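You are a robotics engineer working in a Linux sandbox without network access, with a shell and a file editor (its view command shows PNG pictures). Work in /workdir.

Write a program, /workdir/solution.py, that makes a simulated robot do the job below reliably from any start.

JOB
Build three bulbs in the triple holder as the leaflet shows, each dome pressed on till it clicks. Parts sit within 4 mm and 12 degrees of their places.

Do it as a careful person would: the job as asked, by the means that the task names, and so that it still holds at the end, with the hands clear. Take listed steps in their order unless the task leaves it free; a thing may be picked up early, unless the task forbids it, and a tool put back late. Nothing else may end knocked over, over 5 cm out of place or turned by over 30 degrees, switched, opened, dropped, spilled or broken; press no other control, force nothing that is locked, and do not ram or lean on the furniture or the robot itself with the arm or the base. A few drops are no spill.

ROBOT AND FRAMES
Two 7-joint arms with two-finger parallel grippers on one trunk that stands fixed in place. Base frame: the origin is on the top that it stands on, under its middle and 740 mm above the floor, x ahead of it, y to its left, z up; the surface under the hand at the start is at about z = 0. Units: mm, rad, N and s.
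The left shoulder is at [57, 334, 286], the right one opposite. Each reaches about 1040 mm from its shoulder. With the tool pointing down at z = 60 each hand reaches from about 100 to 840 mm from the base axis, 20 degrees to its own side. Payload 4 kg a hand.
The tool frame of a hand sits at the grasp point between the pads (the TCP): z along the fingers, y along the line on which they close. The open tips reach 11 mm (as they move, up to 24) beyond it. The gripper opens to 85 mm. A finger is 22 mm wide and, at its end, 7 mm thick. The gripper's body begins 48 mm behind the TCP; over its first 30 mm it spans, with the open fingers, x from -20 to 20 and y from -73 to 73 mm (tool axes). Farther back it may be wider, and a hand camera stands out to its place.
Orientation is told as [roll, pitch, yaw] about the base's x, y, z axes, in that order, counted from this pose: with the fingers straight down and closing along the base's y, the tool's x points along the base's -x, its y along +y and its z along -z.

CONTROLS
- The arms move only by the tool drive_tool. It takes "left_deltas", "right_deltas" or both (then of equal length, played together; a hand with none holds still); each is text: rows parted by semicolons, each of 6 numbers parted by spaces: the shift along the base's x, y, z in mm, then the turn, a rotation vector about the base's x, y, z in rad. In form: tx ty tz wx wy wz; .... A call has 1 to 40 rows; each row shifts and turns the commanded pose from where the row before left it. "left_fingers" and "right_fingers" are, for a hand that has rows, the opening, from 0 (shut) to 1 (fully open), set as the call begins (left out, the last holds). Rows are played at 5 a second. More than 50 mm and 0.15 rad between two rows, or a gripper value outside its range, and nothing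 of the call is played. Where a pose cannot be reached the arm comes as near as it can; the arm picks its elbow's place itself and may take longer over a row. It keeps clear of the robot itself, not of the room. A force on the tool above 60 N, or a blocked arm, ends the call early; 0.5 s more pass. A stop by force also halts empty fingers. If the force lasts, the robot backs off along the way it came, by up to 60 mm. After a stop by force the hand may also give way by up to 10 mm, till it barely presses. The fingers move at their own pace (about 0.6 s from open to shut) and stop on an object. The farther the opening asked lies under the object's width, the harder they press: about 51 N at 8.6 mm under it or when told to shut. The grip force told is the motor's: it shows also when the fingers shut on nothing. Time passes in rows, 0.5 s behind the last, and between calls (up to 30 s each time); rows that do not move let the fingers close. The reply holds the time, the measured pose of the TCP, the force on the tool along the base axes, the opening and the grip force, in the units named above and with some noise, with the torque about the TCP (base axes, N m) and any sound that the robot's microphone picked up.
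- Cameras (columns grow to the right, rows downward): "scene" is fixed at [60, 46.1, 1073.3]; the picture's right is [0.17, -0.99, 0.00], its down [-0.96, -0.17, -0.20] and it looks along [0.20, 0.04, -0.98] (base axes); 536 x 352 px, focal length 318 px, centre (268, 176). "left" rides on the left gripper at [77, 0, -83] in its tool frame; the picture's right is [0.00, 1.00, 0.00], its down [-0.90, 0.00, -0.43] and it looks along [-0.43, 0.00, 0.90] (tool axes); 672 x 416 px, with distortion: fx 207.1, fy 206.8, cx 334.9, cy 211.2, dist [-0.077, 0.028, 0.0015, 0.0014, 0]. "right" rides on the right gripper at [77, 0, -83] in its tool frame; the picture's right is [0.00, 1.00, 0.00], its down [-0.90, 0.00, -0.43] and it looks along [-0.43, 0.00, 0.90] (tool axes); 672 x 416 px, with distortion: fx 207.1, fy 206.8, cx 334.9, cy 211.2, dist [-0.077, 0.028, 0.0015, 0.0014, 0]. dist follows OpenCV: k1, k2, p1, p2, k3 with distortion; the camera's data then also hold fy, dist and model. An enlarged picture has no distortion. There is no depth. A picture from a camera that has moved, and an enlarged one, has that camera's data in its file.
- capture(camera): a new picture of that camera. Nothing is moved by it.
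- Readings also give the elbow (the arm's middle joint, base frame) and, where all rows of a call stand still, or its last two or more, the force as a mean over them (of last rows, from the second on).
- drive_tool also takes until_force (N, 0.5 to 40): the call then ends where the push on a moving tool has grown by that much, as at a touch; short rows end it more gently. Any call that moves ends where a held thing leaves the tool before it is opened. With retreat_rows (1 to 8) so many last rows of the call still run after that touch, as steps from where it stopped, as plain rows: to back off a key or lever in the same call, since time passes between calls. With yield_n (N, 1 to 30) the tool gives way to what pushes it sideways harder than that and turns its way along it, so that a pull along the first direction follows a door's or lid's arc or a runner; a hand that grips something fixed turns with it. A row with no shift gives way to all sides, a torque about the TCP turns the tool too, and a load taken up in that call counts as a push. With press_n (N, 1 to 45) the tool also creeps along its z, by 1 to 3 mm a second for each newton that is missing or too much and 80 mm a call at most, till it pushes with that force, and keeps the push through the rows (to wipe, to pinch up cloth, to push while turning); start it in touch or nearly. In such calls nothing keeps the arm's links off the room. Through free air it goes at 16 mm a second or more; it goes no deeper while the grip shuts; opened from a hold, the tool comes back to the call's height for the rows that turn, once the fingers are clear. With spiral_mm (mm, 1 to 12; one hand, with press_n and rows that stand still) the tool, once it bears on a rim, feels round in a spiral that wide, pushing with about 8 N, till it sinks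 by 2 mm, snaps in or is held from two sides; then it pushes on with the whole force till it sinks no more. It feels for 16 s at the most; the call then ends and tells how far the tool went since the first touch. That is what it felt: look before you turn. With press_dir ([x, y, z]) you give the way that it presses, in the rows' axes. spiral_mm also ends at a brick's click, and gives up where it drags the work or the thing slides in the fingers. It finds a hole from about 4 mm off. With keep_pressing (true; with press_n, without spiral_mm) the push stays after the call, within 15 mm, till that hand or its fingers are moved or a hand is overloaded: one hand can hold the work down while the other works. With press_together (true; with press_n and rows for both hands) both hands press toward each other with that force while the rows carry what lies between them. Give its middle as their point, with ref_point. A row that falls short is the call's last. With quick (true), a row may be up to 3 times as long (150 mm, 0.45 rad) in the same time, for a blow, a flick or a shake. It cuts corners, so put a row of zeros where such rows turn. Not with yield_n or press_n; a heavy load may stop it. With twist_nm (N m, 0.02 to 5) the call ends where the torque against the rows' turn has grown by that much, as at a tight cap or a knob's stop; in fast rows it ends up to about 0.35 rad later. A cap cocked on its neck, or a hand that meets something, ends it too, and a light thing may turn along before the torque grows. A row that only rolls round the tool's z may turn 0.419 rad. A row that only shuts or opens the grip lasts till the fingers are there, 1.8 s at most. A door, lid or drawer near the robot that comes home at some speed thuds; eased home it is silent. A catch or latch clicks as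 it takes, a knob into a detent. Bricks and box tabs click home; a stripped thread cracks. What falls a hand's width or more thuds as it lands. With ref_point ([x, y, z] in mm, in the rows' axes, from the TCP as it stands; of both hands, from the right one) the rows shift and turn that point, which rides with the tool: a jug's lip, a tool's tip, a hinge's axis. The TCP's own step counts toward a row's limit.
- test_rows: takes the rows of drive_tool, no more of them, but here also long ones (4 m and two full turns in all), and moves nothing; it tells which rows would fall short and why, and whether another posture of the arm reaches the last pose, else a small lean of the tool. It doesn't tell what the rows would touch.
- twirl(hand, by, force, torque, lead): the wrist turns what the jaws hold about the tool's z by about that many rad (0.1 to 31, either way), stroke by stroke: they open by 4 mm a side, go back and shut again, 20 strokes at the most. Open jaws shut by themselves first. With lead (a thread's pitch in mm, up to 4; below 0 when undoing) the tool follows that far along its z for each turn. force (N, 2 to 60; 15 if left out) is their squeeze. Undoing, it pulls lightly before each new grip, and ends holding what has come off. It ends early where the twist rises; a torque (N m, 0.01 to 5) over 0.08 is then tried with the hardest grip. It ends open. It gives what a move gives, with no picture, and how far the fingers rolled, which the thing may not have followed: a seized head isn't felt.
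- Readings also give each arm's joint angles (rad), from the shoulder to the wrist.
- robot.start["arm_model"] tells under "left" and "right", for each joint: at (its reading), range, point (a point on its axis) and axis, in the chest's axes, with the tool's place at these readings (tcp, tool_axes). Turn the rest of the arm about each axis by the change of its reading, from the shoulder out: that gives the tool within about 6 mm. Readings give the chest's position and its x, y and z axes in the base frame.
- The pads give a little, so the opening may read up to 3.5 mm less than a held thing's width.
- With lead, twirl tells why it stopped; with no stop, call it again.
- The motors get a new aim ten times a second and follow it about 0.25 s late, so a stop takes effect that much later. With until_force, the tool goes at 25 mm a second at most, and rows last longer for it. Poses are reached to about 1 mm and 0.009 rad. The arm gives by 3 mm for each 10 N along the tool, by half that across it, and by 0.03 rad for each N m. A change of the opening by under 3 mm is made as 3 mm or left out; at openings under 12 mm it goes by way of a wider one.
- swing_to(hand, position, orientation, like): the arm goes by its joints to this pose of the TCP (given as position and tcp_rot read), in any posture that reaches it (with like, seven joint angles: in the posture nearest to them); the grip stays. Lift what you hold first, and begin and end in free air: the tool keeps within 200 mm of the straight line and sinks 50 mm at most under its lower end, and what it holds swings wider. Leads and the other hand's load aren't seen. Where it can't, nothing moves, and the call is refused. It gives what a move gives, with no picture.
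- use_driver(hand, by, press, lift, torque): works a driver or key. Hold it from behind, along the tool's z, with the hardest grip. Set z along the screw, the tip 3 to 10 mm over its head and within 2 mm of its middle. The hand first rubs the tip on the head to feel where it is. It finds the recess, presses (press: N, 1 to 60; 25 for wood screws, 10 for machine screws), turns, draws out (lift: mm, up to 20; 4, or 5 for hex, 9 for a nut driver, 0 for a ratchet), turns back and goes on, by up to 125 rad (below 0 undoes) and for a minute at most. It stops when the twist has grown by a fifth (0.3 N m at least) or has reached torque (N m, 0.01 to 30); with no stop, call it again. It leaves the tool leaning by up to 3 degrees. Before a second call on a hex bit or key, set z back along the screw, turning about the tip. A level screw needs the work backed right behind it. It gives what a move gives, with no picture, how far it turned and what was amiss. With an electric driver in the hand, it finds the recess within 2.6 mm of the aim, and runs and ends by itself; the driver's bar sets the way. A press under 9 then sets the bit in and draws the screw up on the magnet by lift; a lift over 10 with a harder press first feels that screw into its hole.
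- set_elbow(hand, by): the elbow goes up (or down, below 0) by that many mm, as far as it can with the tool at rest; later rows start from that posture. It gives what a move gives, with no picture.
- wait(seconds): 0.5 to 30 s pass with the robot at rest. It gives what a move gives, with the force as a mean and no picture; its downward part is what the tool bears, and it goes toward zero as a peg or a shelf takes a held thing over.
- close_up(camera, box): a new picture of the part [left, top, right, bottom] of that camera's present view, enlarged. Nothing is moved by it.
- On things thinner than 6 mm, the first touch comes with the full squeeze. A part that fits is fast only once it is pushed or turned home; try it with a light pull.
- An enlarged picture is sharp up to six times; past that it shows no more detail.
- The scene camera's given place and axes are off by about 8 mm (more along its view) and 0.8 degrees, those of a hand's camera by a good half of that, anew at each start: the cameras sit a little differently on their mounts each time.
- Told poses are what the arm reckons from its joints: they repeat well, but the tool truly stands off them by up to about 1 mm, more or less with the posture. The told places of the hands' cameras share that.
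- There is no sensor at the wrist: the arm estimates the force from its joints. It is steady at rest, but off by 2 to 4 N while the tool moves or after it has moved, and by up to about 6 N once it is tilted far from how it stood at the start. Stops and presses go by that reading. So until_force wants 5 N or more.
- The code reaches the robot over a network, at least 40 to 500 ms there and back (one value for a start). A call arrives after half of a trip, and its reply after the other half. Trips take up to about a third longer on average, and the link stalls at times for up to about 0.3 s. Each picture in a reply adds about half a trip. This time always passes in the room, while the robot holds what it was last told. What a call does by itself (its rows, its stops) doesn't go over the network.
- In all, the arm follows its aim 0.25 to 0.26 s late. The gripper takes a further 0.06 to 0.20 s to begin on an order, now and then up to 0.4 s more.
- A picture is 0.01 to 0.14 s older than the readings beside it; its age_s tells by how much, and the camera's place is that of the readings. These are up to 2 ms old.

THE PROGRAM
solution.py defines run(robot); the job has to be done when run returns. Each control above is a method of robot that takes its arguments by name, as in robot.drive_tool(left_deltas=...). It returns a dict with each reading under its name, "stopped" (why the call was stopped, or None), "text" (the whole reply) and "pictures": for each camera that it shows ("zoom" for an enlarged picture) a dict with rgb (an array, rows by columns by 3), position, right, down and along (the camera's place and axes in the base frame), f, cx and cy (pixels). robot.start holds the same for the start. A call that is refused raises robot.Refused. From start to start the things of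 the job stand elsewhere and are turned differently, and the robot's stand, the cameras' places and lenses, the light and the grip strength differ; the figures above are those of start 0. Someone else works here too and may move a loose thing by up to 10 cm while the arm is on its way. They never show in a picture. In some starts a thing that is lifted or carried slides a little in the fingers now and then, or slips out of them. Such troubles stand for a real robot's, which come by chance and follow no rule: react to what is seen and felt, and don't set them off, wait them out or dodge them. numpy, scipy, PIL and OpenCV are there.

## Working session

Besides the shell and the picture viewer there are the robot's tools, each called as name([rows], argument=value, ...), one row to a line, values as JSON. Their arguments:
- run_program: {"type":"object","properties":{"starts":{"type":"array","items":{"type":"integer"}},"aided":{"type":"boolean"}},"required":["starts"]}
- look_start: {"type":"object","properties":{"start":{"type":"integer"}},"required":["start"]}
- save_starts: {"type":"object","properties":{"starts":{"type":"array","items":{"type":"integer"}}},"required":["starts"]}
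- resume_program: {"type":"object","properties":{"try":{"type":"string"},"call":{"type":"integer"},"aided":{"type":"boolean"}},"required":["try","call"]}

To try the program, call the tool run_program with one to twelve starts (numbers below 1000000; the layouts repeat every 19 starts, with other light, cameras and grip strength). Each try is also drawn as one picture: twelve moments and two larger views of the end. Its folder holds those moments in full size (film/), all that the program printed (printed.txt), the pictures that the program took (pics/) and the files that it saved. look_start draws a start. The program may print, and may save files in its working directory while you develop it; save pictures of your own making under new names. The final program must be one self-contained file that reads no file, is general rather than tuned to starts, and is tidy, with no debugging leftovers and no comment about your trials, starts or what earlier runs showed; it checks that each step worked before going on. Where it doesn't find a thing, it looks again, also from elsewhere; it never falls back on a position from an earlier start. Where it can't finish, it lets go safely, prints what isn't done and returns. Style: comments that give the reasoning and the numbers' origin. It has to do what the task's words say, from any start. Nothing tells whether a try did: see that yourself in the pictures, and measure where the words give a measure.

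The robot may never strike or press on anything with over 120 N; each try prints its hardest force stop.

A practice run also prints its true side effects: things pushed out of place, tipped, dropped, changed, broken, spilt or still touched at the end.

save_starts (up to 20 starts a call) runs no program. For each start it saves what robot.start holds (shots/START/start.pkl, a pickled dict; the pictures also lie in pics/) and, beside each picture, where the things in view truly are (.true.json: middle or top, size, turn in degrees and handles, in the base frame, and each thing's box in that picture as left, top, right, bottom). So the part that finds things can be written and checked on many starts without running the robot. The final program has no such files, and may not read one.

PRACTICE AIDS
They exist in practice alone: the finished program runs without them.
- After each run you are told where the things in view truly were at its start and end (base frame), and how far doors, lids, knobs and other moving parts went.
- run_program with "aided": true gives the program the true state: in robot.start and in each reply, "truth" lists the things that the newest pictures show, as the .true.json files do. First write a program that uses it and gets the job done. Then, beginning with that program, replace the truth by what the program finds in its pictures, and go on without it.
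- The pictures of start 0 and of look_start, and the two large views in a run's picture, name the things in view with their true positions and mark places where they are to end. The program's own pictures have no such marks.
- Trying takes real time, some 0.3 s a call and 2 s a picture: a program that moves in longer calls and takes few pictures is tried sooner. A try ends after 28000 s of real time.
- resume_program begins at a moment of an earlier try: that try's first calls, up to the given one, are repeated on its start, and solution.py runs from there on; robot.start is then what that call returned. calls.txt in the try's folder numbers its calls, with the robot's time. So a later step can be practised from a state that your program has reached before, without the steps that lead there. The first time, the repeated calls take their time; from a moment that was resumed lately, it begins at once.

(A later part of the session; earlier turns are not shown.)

```bash
cd /workdir; ls; wc -l src/*.py dev/*.py
```

```text
dev
pics
runs
shots
solution.py
src
start0
tmp
  129 src/a_geom.py
  117 src/b_view.py
  305 src/c_fit.py
  191 src/d_room.py
  296 src/e_arm.py
   36 dev/e1.py
   41 dev/e2.py
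   28 dev/e3.py
   27 dev/e4.py
   43 dev/e5.py
   46 dev/e6.py
   21 dev/e7.py
   65 dev/kin.py
   45 dev/lib0.py
   37 dev/p1.py
   54 dev/v0.py
 1481 total
```

```bash
cd /workdir; cat src/a_geom.py src/b_view.py
```

```text
"""Build three LED bulbs in the triple holder, in the leaflet's order.

The hand cameras map the bench and are calibrated on the holder. Then the three housings,
the three drivers, the three diode plates and the three domes go in, one by one: look at the
part, take it, measure it in the hand together with its seat, lower it till it touches, let
go and look at the result. Each dome is pressed on its crown till the click is heard.

Units are mm, rad and N. A pose is a 4 x 4 matrix in the base frame unless stated otherwise.
"""
import itertools
from collections import namedtuple

import cv2
import numpy as np
from scipy.ndimage import gaussian_filter1d, map_coordinates
from scipy.spatial.transform import Rotation

DEG = np.pi / 180


class Trouble(Exception):
    """A step did not go as planned; the job looks again and tries anew."""


# ---------------------------------------------------------------------------------------------
# Geometry
# ---------------------------------------------------------------------------------------------

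def shift(x=0.0, y=0.0, z=0.0):
    pose = np.eye(4)
    pose[:3, 3] = x, y, z
    return pose


def turn(x=0.0, y=0.0, z=0.0):
    """The pose that turns by a rotation vector."""
    pose = np.eye(4)
    pose[:3, :3] = cv2.Rodrigues(np.array([x, y, z], float))[0]
    return pose


def turn_between(start, end):
    """The rotation vector, in base axes, that takes one pose's axes to the other's."""
    return Rotation.from_matrix(end[:3, :3] @ start[:3, :3].T).as_rotvec()


def apply(pose, points):
    return np.asarray(points, float) @ pose[:3, :3].T + pose[:3, 3]


def wrap(angle, period=2 * np.pi):
    return (angle + period / 2) % period - period / 2


def bearing(vector):
    return np.arctan2(vector[1], vector[0])


def apart(a, b):
    """The distance between two points as seen from above."""
    return np.hypot(a[0] - b[0], a[1] - b[1])


def ring(radius, z, count=32):
    angles = np.arange(count) * 2 * np.pi / count
    return np.c_[radius * np.cos(angles), radius * np.sin(angles), np.full(count, float(z))]


def lathe(*profile):
    """The points of a round body, from (radius, z) pairs."""
    return np.vstack([ring(radius, z) for radius, z in profile])


def frame(x0, x1, y0, y1, z):
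    """The corners of a level rectangle and the middles of its sides."""
    x, y = (x0 + x1) / 2, (y0 + y1) / 2
    return np.c_[[x0, x, x1, x1, x1, x, x0, x0], [y0, y0, y0, y, y1, y1, y1, y], np.full(8, z)]


def block(half_x, half_y, *heights):
    return np.vstack([frame(-half_x, half_x, -half_y, half_y, float(z)) for z in heights])


def loft(first, last, count):
    """Loops of points, evenly spaced from one loop to another."""
    return np.vstack([first + (last - first) * t for t in np.linspace(0, 1, count)])


# ---------------------------------------------------------------------------------------------
# The hand
# ---------------------------------------------------------------------------------------------

FULL_GAP = 85.0
CAMERA = np.array([77.0, 0.0, -83.0])   # in the tool frame
DOWN = np.diag([1.0, -1.0, -1.0, 1.0])  # fingers down, camera toward the base's x


def tool_pose(point, heading, lean=0.0):
    """The tool at a point, its camera toward `heading`, its body leaning from the camera."""
    return shift(*point) @ turn(z=heading) @ turn(y=-lean) @ DOWN


def tip_reach(gap):
    """How far the fingertips stand beyond the TCP: they swing on links of 57 mm."""
    return np.sqrt(57.15 ** 2 - (gap / 2 - 5.35) ** 2) - 32.4


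def finger_pieces(gap):
    """The fingers and the palm as convex pieces, in the tool frame."""
    tip, pad = tip_reach(gap), gap / 2
    # A finger is 22 x 7 at its end, 14 thick from 7 behind it, and 38 long; its links then
    # spread out to the knuckles.
    end, back, root = (frame(-11, 11, pad, pad + thick, tip - behind)
                       for thick, behind in ((7, 0), (14, 7), (15, 38)))
    finger = np.vstack([end, loft(back, root, 4)])
    links = loft(frame(-14, 14, pad, pad + 26, tip - 40), frame(-20, 20, 10, 76, -75), 4)
    links = np.vstack([links, frame(-20, 20, 10, 76, -105)])
    palm = loft(frame(-25, 25, -35, 35, -48), frame(-38, 38, -38, 38, -110), 4)
    return [finger, links, finger * [1, -1, 1], links * [1, -1, 1], palm]


def hand_points(gap):
    """Points all over the hand, its camera and the wrist, in the tool frame."""
    wrist = loft(ring(47, -115, 12), ring(47, -355, 12), 9)
    camera = loft(frame(55, 104, -24, 24, -62), frame(40, 104, -24, 24, -125), 4)
    housing = loft(frame(30, 80, -48, 48, -150), frame(30, 80, -48, 48, -195), 2)
    return np.vstack(finger_pieces(gap) + [wrist, camera, housing])


# ---------------------------------------------------------------------------------------------
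# Pictures
# ---------------------------------------------------------------------------------------------

TABLE_HUE = np.array([0.36, -0.11])  # log(G/R) and log(R/B) of the green top in neutral light


def hues(rgb):
    """log(G/R) and log(R/B): unlike brightness they stay put in the hand's shadow."""
    logs = np.log(rgb + 5)
    return np.stack([logs[..., 1] - logs[..., 0], logs[..., 0] - logs[..., 2]], -1)


def colour_cast(picture):
    """A camera's colour cast, from how it shows the green top."""
    rgb = cv2.GaussianBlur(picture["rgb"].astype(np.float32), (0, 0), 1)
    hue = hues(rgb)
    green = (hue[..., 0] > 0.22) & (rgb[..., 1] > 50)
    return np.median(hue[green], 0) - TABLE_HUE if green.sum() > 2000 else np.zeros(2)


def ramp(value, low, high):
    return np.clip((value - low) / (high - low), 0, 1)


def sample(field, uv):
    return map_coordinates(field, [uv[..., 1], uv[..., 0]], order=1, mode="nearest")


class View:
    """A picture of a hand camera, with its colours sorted and the robot masked out."""

    def __init__(self, picture, arm):
        self.picture, self.arm, self.tool = picture, arm, arm.pose
        self.rgb = picture["rgb"].astype(np.float32)
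        smooth = cv2.GaussianBlur(self.rgb, (0, 0), 0.7)
        hue = hues(smooth) - arm.cast
        green, warm = hue[..., 0], hue[..., 1]
        self.light = smooth.mean(-1)
        # Each ramp lies midway between two materials, as (green, warm): white (0, 0.05),
        # top (0.36, -0.11), wood (-0.25, 0.6), yellow (-0.15, 1.4), red (-1.0, 1.2).
        self.green = ramp(green, 0.10, 0.26) * ramp(self.light, 12, 24)
        self.wood = ramp(warm, 0.25, 0.45) * ramp(-green, 0.05, 0.15)
        self.white = (ramp(green, 0.28, 0.08) * ramp(warm, 0.5, 0.2) * ramp(-green, 0.25, 0.1)
                      * ramp(self.light, 25, 55))
        self.yellow = ramp(green + warm, 0.45, 0.95) * ramp(green, 0.3, 0.1) * ramp(self.light, 15, 35)
        self.red = ramp(-green, 0.2, 0.6)
        # Bright for wood, dark for the top and the sockets, and linear, so edges stay in place.
        self.ruddy = (self.rgb[..., 0] - 0.6 * self.rgb[..., 1]) / 40
        self.robot = self.cover([apply(self.tool, piece) for piece in finger_pieces(arm.gap)]
                                + arm.link.robot_pieces(arm), grow=2)

    def camera(self, fix=None):
        """The camera's place and axes; `fix` is its shift and turn on the mount."""
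        fix = self.arm.fix if fix is None else fix
        axes = np.array([self.picture[name] for name in ("right", "down", "along")])
        return self.picture["position"] + fix[:3] @ axes, turn(*fix[3:6])[:3, :3] @ axes

    def depth(self, points):
        place, axes = self.camera()
        return (np.asarray(points, float) - place) @ axes[2]

    def scale(self, point):
        """Pixels to the millimetre at a point."""
        return self.picture["f"] / max(self.depth(point), 20)

    def pixels(self, points, fix=None):
        picture = self.picture
        place, axes = self.camera(fix)
        local = (np.asarray(points, float) - place) @ axes.T
        # Points beside or behind the lens are kept far outside the picture, on their side.
        depth = np.maximum(local[..., 2], np.hypot(local[..., 0], local[..., 1]) / 3 + 1e-6)
        x, y = local[..., 0] / depth, local[..., 1] / depth
        if "dist" in picture:
            k1, k2, p1, p2, _ = picture["dist"]
            r2 = x * x + y * y
            gain = 1 + k1 * r2 + k2 * r2 * r2
            x, y = (x * gain + 2 * p1 * x * y + p2 * (r2 + 2 * x * x),
                    y * gain + 2 * p2 * x * y + p1 * (r2 + 2 * y * y))
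        # The centre is counted from the picture's corner, array indices from a pixel's middle.
        return np.stack([picture["f"] * x + picture["cx"] - 0.5,
                         picture.get("fy", picture["f"]) * y + picture["cy"] - 0.5], -1)

    def hit(self, uv, z):
        """Where the ray through a pixel meets the level z."""
        picture = self.picture
        lens = np.array([[picture["f"], 0, picture["cx"] - 0.5],
                         [0, picture.get("fy", picture["f"]), picture["cy"] - 0.5], [0, 0, 1]])
        flat = cv2.undistortPoints(np.array([[uv]], float), lens,
                                   np.asarray(picture.get("dist", np.zeros(5)), float))[0, 0]
        place, axes = self.camera()
        ray = np.r_[flat, 1] @ axes
        return place + ray * (z - place[2]) / min(ray[2], -1e-3)

    def steepness(self, points):
        """The cosine of the angle between the sight line to a point and the vertical."""
        sight = self.camera()[0] - np.asarray(points, float)
        return sight[..., 2] / np.linalg.norm(sight, axis=-1)

    def cover(self, pieces, grow=0):
        """The mask of the pixels that these convex pieces take up."""
        mask = np.zeros(self.light.shape, np.uint8)
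        for piece in pieces:
            front = piece[self.depth(piece) > 5]
            if len(front) > 2:
                cv2.fillConvexPoly(mask, cv2.convexHull(self.pixels(front).round().astype(np.int32)), 1)
        return cv2.dilate(mask, np.ones((2 * grow + 1,) * 2, np.uint8)) > 0

    def shows(self, uv, hidden=None):
        """Which of these pixels lie in the picture and are not masked."""
        height, width = self.light.shape
        u, v = uv[..., 0].round().astype(int), uv[..., 1].round().astype(int)
        within = (u > 1) & (u < width - 2) & (v > 1) & (v < height - 2)
        hidden = self.robot if hidden is None else hidden
        return within & ~hidden[v.clip(0, height - 1), u.clip(0, width - 1)]
```

```bash
cd /workdir; cat src/c_fit.py
```

```text
# ---------------------------------------------------------------------------------------------
# Fitting outlines to pictures
# ---------------------------------------------------------------------------------------------

# The outline of a convex set of points. Crossing it outward, the view's `field` falls (sign 1)
# or rises (-1); without a field any step in colour will do. It does not show behind the pieces
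# in `behind`, nor outside the piece `within`.
Edge = namedtuple("Edge", "points field sign behind within", defaults=(None, 1, (), None))


def hull_of(uv):
    """Indices of the convex hull, in the order that puts its outside on the right."""
    return cv2.convexHull(uv.astype(np.float32), returnPoints=False)[:, 0]


def depth_inside(piece_uv, uv):
    """How many pixels each of `uv` lies inside the hull of `piece_uv`."""
    corners = piece_uv[hull_of(piece_uv)]
    sides = np.roll(corners, -1, 0) - corners
    inward = np.c_[-sides[:, 1], sides[:, 0]] / np.maximum(np.hypot(*sides.T), 1e-9)[:, None]
    return (uv @ inward.T - (corners * inward).sum(1)).min(1)


def trace(edge, project, count=64):
    """Points evenly spread over the part of an outline that the thing itself does not hide,
    with their outward normals in the picture."""
    uv = project(edge.points)
    loop = hull_of(uv)
    loop = np.r_[loop, loop[0]]
    sides = np.diff(uv[loop], axis=0)
    lengths = np.maximum(np.hypot(*sides.T), 1e-9)
    ends = np.cumsum(lengths)
    along = (np.arange(count) + 0.5) / count * ends[-1]
    side = np.searchsorted(ends, along)
    rest = ((ends[side] - along) / lengths[side])[:, None]
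    points = edge.points[loop[side]] * rest + edge.points[loop[side + 1]] * (1 - rest)
    normals = np.c_[sides[side, 1], -sides[side, 0]] / lengths[side, None]
    keep = np.ones(count, bool)
    for piece in edge.behind:
        keep &= depth_inside(project(piece), project(points)) < -1.5
    if edge.within is not None:
        keep &= depth_inside(project(edge.within), project(points)) > 2
    return points[keep], normals[keep]


def find_steps(view, edge, uv, normals, reach):
    """Search along the normals for the edge: how far out it lies, and whether it was found."""
    offsets = np.arange(-reach - 2, reach + 2.1, 0.5)
    places = uv[:, None] + offsets[:, None] * normals[:, None]

    def slope(field, blur):
        return 2 * gaussian_filter1d(sample(field, places), 2 * blur, axis=1, order=1, mode="nearest")

    # The step in colour tells just where an edge is; the field tells whether it is the right one.
    strength = np.sqrt(sum(slope(view.rgb[..., channel], 0.8) ** 2 for channel in range(3)))
    if edge.field:
        strength *= ramp(-edge.sign * slope(getattr(view, edge.field), 1.5), 0.02, 0.15)
    best = strength[:, 4:-4].argmax(1) + 4
    before, peak, after = (strength[np.arange(len(uv)), best + step] for step in (-1, 0, 1))
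    between = 0.25 * (before - after) / np.minimum(before - 2 * peak + after, -1e-6)
    return offsets[best] + between.clip(-0.5, 0.5), (peak > 2.5) & (peak >= before) & (peak >= after)


def fit(views, edges, place, start, spread, reaches, hidden=None):
    """Fit parameters so that the edges lie on those in the pictures.

    `place(x)` gives the thing's pose and the camera's fix (None to leave it); `spread` tells how
    far each parameter may be from its start. The search narrows through `reaches` (mm).
    Returns the parameters and the share of the outline in view that was found.
    """
    start, spread = np.array(start, float), np.array(spread, float)
    x, share = start.copy(), 0.0

    def projector(view, x):
        pose, fix = place(x)
        return lambda points: view.pixels(apply(pose, points), fix)

    for reach in reaches:
        marks, in_view = [], 0
        for view in views:
            project = projector(view, x)
            for edge in edges:
                points, normals = trace(edge, project)
                shown = view.shows(project(points), hidden(view) if hidden else None)
                if shown.sum() < 3:
                    continue
                points, normals, uv = points[shown], normals[shown], project(points[shown])
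                scale = view.scale(apply(place(x)[0], points.mean(0)))
                offsets, found = find_steps(view, edge, uv, normals, max(reach * scale, 1.5))
                marks.append((view, points[found], normals[found],
                              (uv + offsets[:, None] * normals)[found], scale))
                in_view += len(points)
        if sum(len(mark[1]) for mark in marks) < 8:
            return x, 0.0

        def misses(x):
            """In pixels."""
            return np.concatenate([((projector(view, x)(points) - found) * normals).sum(1)
                                   for view, points, normals, found, _ in marks])

        scales = np.concatenate([np.full(len(mark[1]), mark[4]) for mark in marks])
        # An edge is good to 0.4 pixels and the shapes to 0.15 mm; neighbouring marks share
        # their error, so four count as one.
        noise = np.hypot(0.4, 0.15 * scales)
        tolerance = np.maximum(2 * noise, reach * scales / 2)
        for _ in range(4):
            miss = misses(x)
            slopes = np.stack([(misses(x + step) - miss) / 1e-4 for step in np.eye(len(x)) * 1e-4], 1)
            weights = 1 / (1 + (miss / tolerance) ** 2) ** 2 / (4 * noise ** 2)
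            x = x - np.linalg.solve((slopes.T * weights) @ slopes + np.diag(spread ** -2),
                                    (slopes.T * weights) @ miss + (x - start) / spread ** 2)
        share = (np.abs(misses(x)) < 3 * noise).sum() / in_view
    return x, share


def contrast(view, edge, pose, shifts, hidden):
    """For each shift in the picture, how well an outline parts its field from the rest."""
    def project(points):
        return view.pixels(apply(pose, points))

    points, normals = trace(edge, project, 40)
    uv = project(points) + shifts[:, None]
    step = normals * max(1.2, 1.1 * view.scale(pose[:3, 3]))
    field, shown = getattr(view, edge.field), view.shows(uv, hidden)
    # An outline that is mostly hidden proves little.
    return (((sample(field, uv - step) - sample(field, uv + step)) * shown).sum(1)
            / np.maximum(shown.sum(1), 28))


# ---------------------------------------------------------------------------------------------
# The parts
# ---------------------------------------------------------------------------------------------

# Shapes as measured on the parts, each from the middle of its foot when upright. A housing's
# pins and its pocket's long side lie along its x, and so does a driver's long side.
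HOUSING_SHELL = lathe((12, 18), (27, 58), (27, 64), (23.5, 70.5))
HOUSING_BODY = np.vstack([lathe((11, 0), (19, 38)), HOUSING_SHELL])
BORE = ring(18.4, 66)
POCKET = [Edge(block(8.75, 5.77, 39.5), within=BORE), Edge(block(12.3, 9.6, 44.6), within=BORE)]
DRIVER_BLOCK = block(6.9, 4.5, 24.6, 38)
DRIVER_FOOT = block(6.5, 4.8, 0, 7)
PLATE_DISC = lathe((21, 0), (21, 2))
PLATE_POST = lathe((6, 2), (6, 16))
DOME_SHELL = lathe((27, 0), *((27 * np.cos(a), 10 + 22 * np.sin(a)) for a in np.arange(0, 90, 12) * DEG))

# `edge` is the outline by which a part is found and `belly` the height of that outline's middle;
# `rests` are the turns in which it can lie on the top, upright first.
Kind = namedtuple("Kind", "name body edge belly rests")
HOUSING = Kind("housing", HOUSING_BODY, Edge(HOUSING_SHELL, "white"), 58,
               (turn(), turn(y=74 * DEG), turn(y=np.pi)))
DRIVER = Kind("driver", block(8, 5, 0, 13, 26, 38), Edge(DRIVER_BLOCK, "yellow"), 31,
              (turn(), turn(x=np.pi / 2), turn(y=np.pi / 2)))
PLATE = Kind("diode plate", np.vstack([PLATE_DISC, PLATE_POST]),
             Edge(PLATE_DISC, "white", behind=[lathe((5, 3), (5, 15))]), 1,
             (turn(), turn(y=137 * DEG), turn(y=np.pi)))
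DOME = Kind("dome", DOME_SHELL, Edge(DOME_SHELL, "white"), 11, (turn(), turn(y=np.pi)))
KINDS = (HOUSING, DRIVER, PLATE, DOME)


class Part:
    """A loose part, where it was last seen."""

    def __init__(self, kind, pose, score=1.0, trust=0.0):
        self.kind, self.pose = kind, pose
        self.score = score    # how well it matched the picture
        self.trust = trust    # the same, weighed by how good the view was
        self.failures = 0

    @property
    def middle(self):
        return apply(self.pose, [0, 0, self.kind.belly])

    @property
    def points(self):
        return apply(self.pose, self.kind.body)

    @property
    def upright(self):
        return self.pose[2, 2] > 0.97

    def solid(self):
        top = self.points[:, 2].max()
        if abs(self.pose[2, 2]) > 0.97:
            radius = np.hypot(self.kind.body[:, 0], self.kind.body[:, 1]).max()
            return Solid(*self.pose[:2, 3], 0, 0, 0, radius, top)
        (x, y), (length, width), angle = cv2.minAreaRect(self.points[:, :2].astype(np.float32))
        return Solid(x, y, angle * DEG, length / 2, width / 2, 0, top)

    def gone_from(self, view):
        """Whether a picture shows the bare top where the part should be."""
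        uv = view.pixels(self.middle + np.vstack([ring(2, 0, 4), ring(6, 0, 6)]))
        return (view.steepness(self.middle) > 0.5 and view.shows(uv).all()
                and sample(view.green, uv).min() > 0.7)


def refine(view, kind, pose, hidden, reaches=(4, 2, 1)):
    """The pose of a part on the top, fitted in place and yaw, and the share of its outline found."""
    middle = shift(*apply(pose, [0, 0, kind.belly]))

    def place(x):
        return shift(x[0], x[1]) @ middle @ turn(z=x[2]) @ np.linalg.inv(middle) @ pose, None

    round_about = kind is not DRIVER and abs(pose[2, 2]) > 0.99
    x, share = fit([view], [kind.edge], place, [0, 0, 0], [6, 6, 1e-6 if round_about else 0.3],
                   reaches, lambda _: hidden)
    return place(x)[0], share


def inner_match(view, kind, pose):
    """From 0 to 1, how well what lies inside an outline suits that part lying that way."""
    def look(field, points):
        return sample(field, view.pixels(apply(pose, points)))

    if kind is DRIVER:
        # The red foot shows unless the yellow block is in front of it.
        foot = view.pixels(apply(pose, DRIVER_FOOT * [0.6, 0.6, 1]))
        open_ = depth_inside(view.pixels(apply(pose, DRIVER_BLOCK)), foot) < -1
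        return 0.5 + 0.5 * ramp(sample(view.red, foot[open_]).mean(), 0.05, 0.4) if open_.mean() > 0.6 else 0.85
    bright = np.percentile(look(view.light, kind.edge.points * [0.8, 0.8, 1]), 80)
    if kind is PLATE:
        leds = ramp(np.percentile(look(view.yellow + view.wood, ring(15.5, 2, 48)), 80), 0.02, 0.2)
        if pose[2, 2] < 0:
            return 0.85 * (1 - leds) * ramp(look(view.light, ring(8, 0)).min() / bright, 0.4, 0.7)
        return max(leds, ramp(look(view.light, lathe((5, 10), (5, 15))).min() / bright, 0.75, 0.5))
    if kind is DOME:
        plain = ramp(np.percentile(look(view.light, lathe((4, 16), (12, 16))), 10) / bright, 0.45, 0.7)
        return plain * (1.0 if pose[2, 2] > 0 else 0.85)
    if pose[2, 2] < 0:
        return 0.85 * ramp(np.percentile(look(view.white * view.light, ring(8, 0)), 30) / bright, 0.8, 0.5)
    if pose[2, 2] < 0.9:
        return 0.9
    return ramp(np.percentile(look(view.light, lathe((6, 68), (14, 68))), 20) / bright, 0.85, 0.65)


def identify(view, room, seed, kinds, hidden):
    """The part, of these kinds and however it lies, that best explains the picture at a pixel."""
    steps = np.arange(-3, 4)
    grid = np.stack(np.meshgrid(steps, steps), -1).reshape(-1, 2)
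    best = None
    for kind in kinds:
        for rest in kind.rests:
            round_about = kind is not DRIVER and abs(rest[2, 2]) > 0.99
            belly = apply(rest, [0, 0, kind.belly])
            height = belly[2] - apply(rest, kind.body)[:, 2].min()
            height += room.ground(view.hit(seed, height))

            def posed(uv, yaw):
                return shift(*view.hit(uv, height)) @ turn(z=yaw) @ shift(*-belly) @ rest

            shifts = grid * view.scale(view.hit(seed, height)) * (0.8 if kind is DRIVER else 2.0)
            guesses = []
            for yaw in [0.0] if round_about else np.arange(0, 360, 20) * DEG:
                scores = contrast(view, kind.edge, posed(seed, yaw), shifts, hidden)
                pose = posed(seed + shifts[scores.argmax()], yaw)
                guesses.append((scores.max() * (inner_match(view, kind, pose) if kind is DRIVER else 1), pose))
            score, pose = max(guesses, key=lambda guess: guess[0])
            if score < (0.12 if best is None else 0.4 * best.score):
                continue
            pose, _ = refine(view, kind, pose, hidden, (3, 1.5))
            score = contrast(view, kind.edge, pose, np.zeros((1, 2)), hidden)[0] * inner_match(view, kind, pose)
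            if best is None or score > best.score:
                best = Part(kind, pose, score)
    return best


def seeds(view, hidden):
    """Pixels that may be the middle of a part, with the kinds that it could be."""
    yellow = ((view.yellow > 0.5) & ~hidden).astype(np.uint8)
    white = ((view.white > 0.5) & ~hidden).astype(np.uint8)
    # A post, a bore and the diodes are holes in the white.
    contours, _ = cv2.findContours(white, cv2.RETR_EXTERNAL, cv2.CHAIN_APPROX_SIMPLE)
    cv2.drawContours(white, contours, -1, 1, -1)
    radius = cv2.distanceTransform(white, cv2.DIST_L2, 5)
    for _ in range(40):
        v, u = np.unravel_index(radius.argmax(), radius.shape)
        size = float(radius[v, u])
        if size < 2.5:
            break
        cv2.circle(radius, (int(u), int(v)), int(1.4 * size) + 1, 0, -1)
        if 8 < size / view.scale(view.hit((u, v), 20)) < 45:
            yield np.array([u, v], float), (HOUSING, PLATE, DOME)
    # A grey strip parts a driver's yellow in two; closing by 6 mm joins it again.
    width = int(6 * view.scale(view.hit(np.array(yellow.shape[::-1]) / 2, 30))) | 1
    yellow = cv2.morphologyEx(yellow * (1 - white), cv2.MORPH_CLOSE, np.ones((max(width, 3),) * 2))
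    _, _, stats, middles = cv2.connectedComponentsWithStats(yellow)
    for area, middle in zip(stats[1:, cv2.CC_STAT_AREA], middles[1:]):
        if area > 3 and 20 < area / view.scale(view.hit(middle, 30)) ** 2 < 900:
            yield middle, (DRIVER,)


def scan(view, room):
    """All the loose parts that a picture shows."""
    hidden = view.robot | view.cover(room.fixture_pieces(), grow=2)
    found = []
    for seed, kinds in seeds(view, hidden):
        place = view.hit(seed, 20)
        if view.steepness(place) < 0.55 or room.inset(place) < -30:
            continue
        part = identify(view, room, seed, kinds, hidden)
        if part and part.score > 0.3 and room.inset(part.middle) > 0:
            part.trust = part.score * view.steepness(part.middle) ** 2 * np.sqrt(view.scale(part.middle))
            found.append(part)
    return found
```

```bash
cd /workdir; cat src/d_room.py
```

```text
# ---------------------------------------------------------------------------------------------
# The room
# ---------------------------------------------------------------------------------------------

# An upright obstacle: a rectangle of half sizes (a, b) with a rounded margin, from bottom to
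# top. Its half size b shrinks by `taper` for each mm of height.
Solid = namedtuple("Solid", "x y yaw a b margin top bottom taper", defaults=(0.0, 0.0))

SHOULDERS = {"left": np.array([60.0, 330.0, 285.6]), "right": np.array([60.0, -330.0, 285.6])}
BASES = [Solid(x, y, 0, 0, 0, 50, 340) for x, y, _ in SHOULDERS.values()]
# The scene camera's mast: its foot, the bracket on it, and the pole that leans back from there.
MAST = [Solid(0, 0, 0, 0, 0, 48, 200), Solid(-20, 0, 0, 70, 22, 4, 220, 60),
        Solid(-100, 0, 0, 50, 0, 30, 900, 100)]
# The leaflet is folded like a roof; the boards are given as half length, half width, height.
LEAFLET = (210.0, 96.5, 265.0)
HOLDER = (134.65, 39.7, 18.0)
SPARE_BOARDS = ((120.0, 35.0, 22.0), (95.0, 28.0, 18.0))
PITCH = 90.0  # between the holder's sockets


def solid_points(solid):
    """Points whose hull holds a solid."""
    loops = [block(solid.a, solid.b - solid.taper * z, z)[::2, None] + ring(solid.margin, 0, 12)
             for z in np.linspace(solid.bottom, solid.top, 5)]
    return apply(shift(solid.x, solid.y) @ turn(z=solid.yaw), np.vstack(loops).reshape(-1, 3))


def distance_to(solids, points):
    """The least distance from any of the points to any of the solids; below zero inside."""
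    least = np.inf
    for solid in solids:
        near = points[points[:, 2] < solid.top + 40]
        if not len(near):
            continue
        x, y, z = near[:, 0] - solid.x, near[:, 1] - solid.y, near[:, 2]
        cos, sin = np.cos(solid.yaw), np.sin(solid.yaw)
        u = np.abs(x * cos + y * sin) - solid.a
        v = np.abs(y * cos - x * sin) - solid.b + solid.taper * np.minimum(z, solid.top)
        level = np.hypot(u.clip(0), v.clip(0)) + np.minimum(np.maximum(u, v), 0) - solid.margin
        upright = np.maximum(z - solid.top, solid.bottom - z if solid.bottom else -np.inf)
        distance = np.hypot(level.clip(0), upright.clip(0)) + np.minimum(np.maximum(level, upright), 0)
        least = min(least, distance.min())
    return least


class Room:
    """What is known of the bench: its green top, the walls, the leaflet, boards and parts."""

    CELL = 4.0
    GRID = np.stack(np.meshgrid(np.arange(-300, 1100, CELL), np.arange(-1100, 900, CELL),
                                indexing="ij"), -1)
    # The bench stands in a corner: wherever its top ends ahead or to the right, a wall may rise.
    WALLWARD = np.array([[np.cos(a), np.sin(a)] for a in np.arange(-110, 56, 2.5) * DEG])

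    def __init__(self):
        self.green = np.zeros(self.GRID.shape[:2], bool)
        self.outline = None      # of the top, a convex polygon
        self.leaflet = None
        self.boards = []
        self.parts = []          # the loose parts
        self.built = [0.0] * 3   # the height of what stands in each socket
        self.holder = None

    def level(self, z):
        return np.dstack([self.GRID, np.full(self.GRID.shape[:2], z)])

    def add_floor(self, view):
        """Note where a picture shows the bare top."""
        points = self.level(0.0)
        uv = view.pixels(points)
        green = view.shows(uv) & (sample(view.green, uv) > 0.7) & (view.steepness(points) > 0.35)
        self.green |= cv2.morphologyEx(green.astype(np.uint8), cv2.MORPH_OPEN, np.ones((3, 3))) > 0
        # Green patches elsewhere in the room are small beside the top.
        _, labels, stats, _ = cv2.connectedComponentsWithStats(self.green.astype(np.uint8))
        large = 1 + np.flatnonzero(stats[1:, cv2.CC_STAT_AREA] * self.CELL ** 2 > 150 ** 2)
        if len(large):
            self.outline = cv2.convexHull(self.GRID[np.isin(labels, large)].astype(np.float32))

    def inset(self, point):
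        """How far a point lies inside the edge of the top."""
        return cv2.pointPolygonTest(self.outline, (float(point[0]), float(point[1])), True)

    def best_rectangle(self, field, pattern, reach):
        """The place, yaw and score at which `pattern(u, v)` matches a map best."""
        steps = np.arange(-round(reach / self.CELL), round(reach / self.CELL) + 1) * self.CELL
        x, y = np.meshgrid(steps, steps, indexing="ij")

        def match(yaw):
            weights = pattern(x * np.cos(yaw) + y * np.sin(yaw), y * np.cos(yaw) - x * np.sin(yaw))
            score = cv2.filter2D(field.astype(np.float32), -1, weights.astype(np.float32),
                                 borderType=cv2.BORDER_CONSTANT)
            cell = np.unravel_index(score.argmax(), score.shape)
            return float(score[cell]), *self.GRID[cell], yaw

        rough = max(match(yaw) for yaw in np.arange(-180, 180, 4) * DEG)
        return max(match(rough[3] + step) for step in np.arange(-3, 3.1, 1) * DEG)

    def find_leaflet(self):
        """The leaflet stands where the top was never seen, with the top showing before it."""
        on_top = cv2.fillConvexPoly(np.zeros(self.green.shape, np.uint8), np.round(
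            (self.outline[:, 0] - self.GRID[0, 0]) / self.CELL)[:, ::-1].astype(np.int32), 1)
        width, depth, height = LEAFLET

        def pattern(u, v):
            front = v + depth
            under = (abs(u) < width) & (front > 0) & (front < 50)
            behind = (abs(u) < width - 40) & (front > 50) & (v < depth)
            before = (abs(u) < width + 30) & (front > -30) & (front < 50) & ~under
            return (under / under.sum() + behind / behind.sum() - before / before.sum()) / 3

        score, x, y, yaw = self.best_rectangle(on_top * (1 - 2.0 * self.green), pattern, 270)
        if score < 0.7:
            raise Trouble("the leaflet was not found")
        self.leaflet = Solid(x, y, yaw, width, depth, 5, height + 5, 0, depth / (height + 5))

    def find_boards(self, views):
        """Find the holder and the two spare boards on a map of where the pictures show wood."""
        points = self.level(HOLDER[2] + 1)
        wood, weight = np.zeros(self.green.shape), np.full(self.green.shape, 1e-3)
        for view in views:
            uv = view.pixels(points)
            hidden = view.robot | view.cover([solid_points(self.leaflet)], grow=2) | (view.white > 0.7)
            share = view.shows(uv, hidden) * view.steepness(points).clip(0) ** 6
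            wood += share * sample(view.wood * ramp(view.ruddy, 0.7, 1.4), uv)
            weight += share
        wood /= weight
        self.boards = []
        for size in (HOLDER,) + SPARE_BOARDS:
            def pattern(u, v):
                board = (abs(u) < size[0]) & (abs(v) < size[1])
                around = (abs(u) < size[0] + 16) & (abs(v) < size[1] + 16) & ~board
                if size is not HOLDER:
                    return board / board.sum() - around / around.sum()
                sockets = board & (np.hypot(wrap(u, PITCH), v) < 22)
                board &= ~sockets
                return board / board.sum() - around / around.sum() - 0.7 * sockets / sockets.sum()

            score, x, y, yaw = self.best_rectangle(wood, pattern, 165)
            if score > 0.35:
                self.boards.append(Solid(x, y, yaw, size[0], size[1], 2, size[2]))
                local = apply(turn(z=-yaw), points - [x, y, 0])
                wood[(abs(local[..., 0]) < size[0] + 10) & (abs(local[..., 1]) < size[1] + 10)] = 0
                if size is HOLDER:
                    self.holder = shift(x, y) @ turn(z=yaw)
            elif size is HOLDER:
                raise Trouble("the holder was not found")

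    def ground(self, point):
        """The height of what a thing at this place rests on."""
        probe = np.array([[point[0], point[1], 0.0]])
        return max([board.top for board in self.boards if distance_to([board], probe) < -4], default=0.0)

    def socket_solids(self):
        places = [apply(self.holder, [(index - 1) * PITCH, 0, 0]) for index in range(3)]
        # An empty socket is 44 high on a flange of radius 24; a bulb has a radius of 27.
        return [Solid(x, y, 0, 0, 0, 28 if top else 24, top or 44.0)
                for (x, y, _), top in zip(places, self.built)]

    def fixture_pieces(self):
        """Convex pieces over what could be taken for a loose part and is none."""
        bulbs = [solid for solid, top in zip(self.socket_solids(), self.built) if top]
        return [solid_points(solid) for solid in [self.leaflet] + bulbs]

    def note_parts(self, views):
        """Bring the list of loose parts up to date with these pictures."""
        found = [part for view in views for part in scan(view, self)]
        parts = sorted(found + self.parts, key=lambda part: -part.trust)
        self.parts = []
        for part in parts:
            # Two sightings nearer than this are of one part: the better one counts.
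            twin = any(apart(part.middle, other.middle) < (16 if part.kind is other.kind is DRIVER else 30)
                       for other in self.parts)
            if not twin and not any(part.gone_from(view) for view in views):
                self.parts.append(part)

    def solids(self, without=None):
        fixed = BASES + MAST + self.boards
        if self.leaflet is None:
            # Till the leaflet is found, it could stand anywhere.
            return fixed + [Solid(0, 0, 0, 2000, 2000, 0, LEAFLET[2] + 20)]
        fixed = fixed + [self.leaflet] + (self.socket_solids() if self.holder is not None else [])
        return fixed + [part.solid() for part in self.parts if part is not without]

    def clearance(self, points, without=None, others=()):
        """How near these points come to anything in the room."""
        # The walls are known to about 20 mm, from pictures that show their foot at a slant.
        walls = (self.outline[:, 0] @ self.WALLWARD.T).max(0) - 20
        return min((walls - points[:, :2] @ self.WALLWARD.T).min(),
                   distance_to(self.solids(without) + list(others), points))
```

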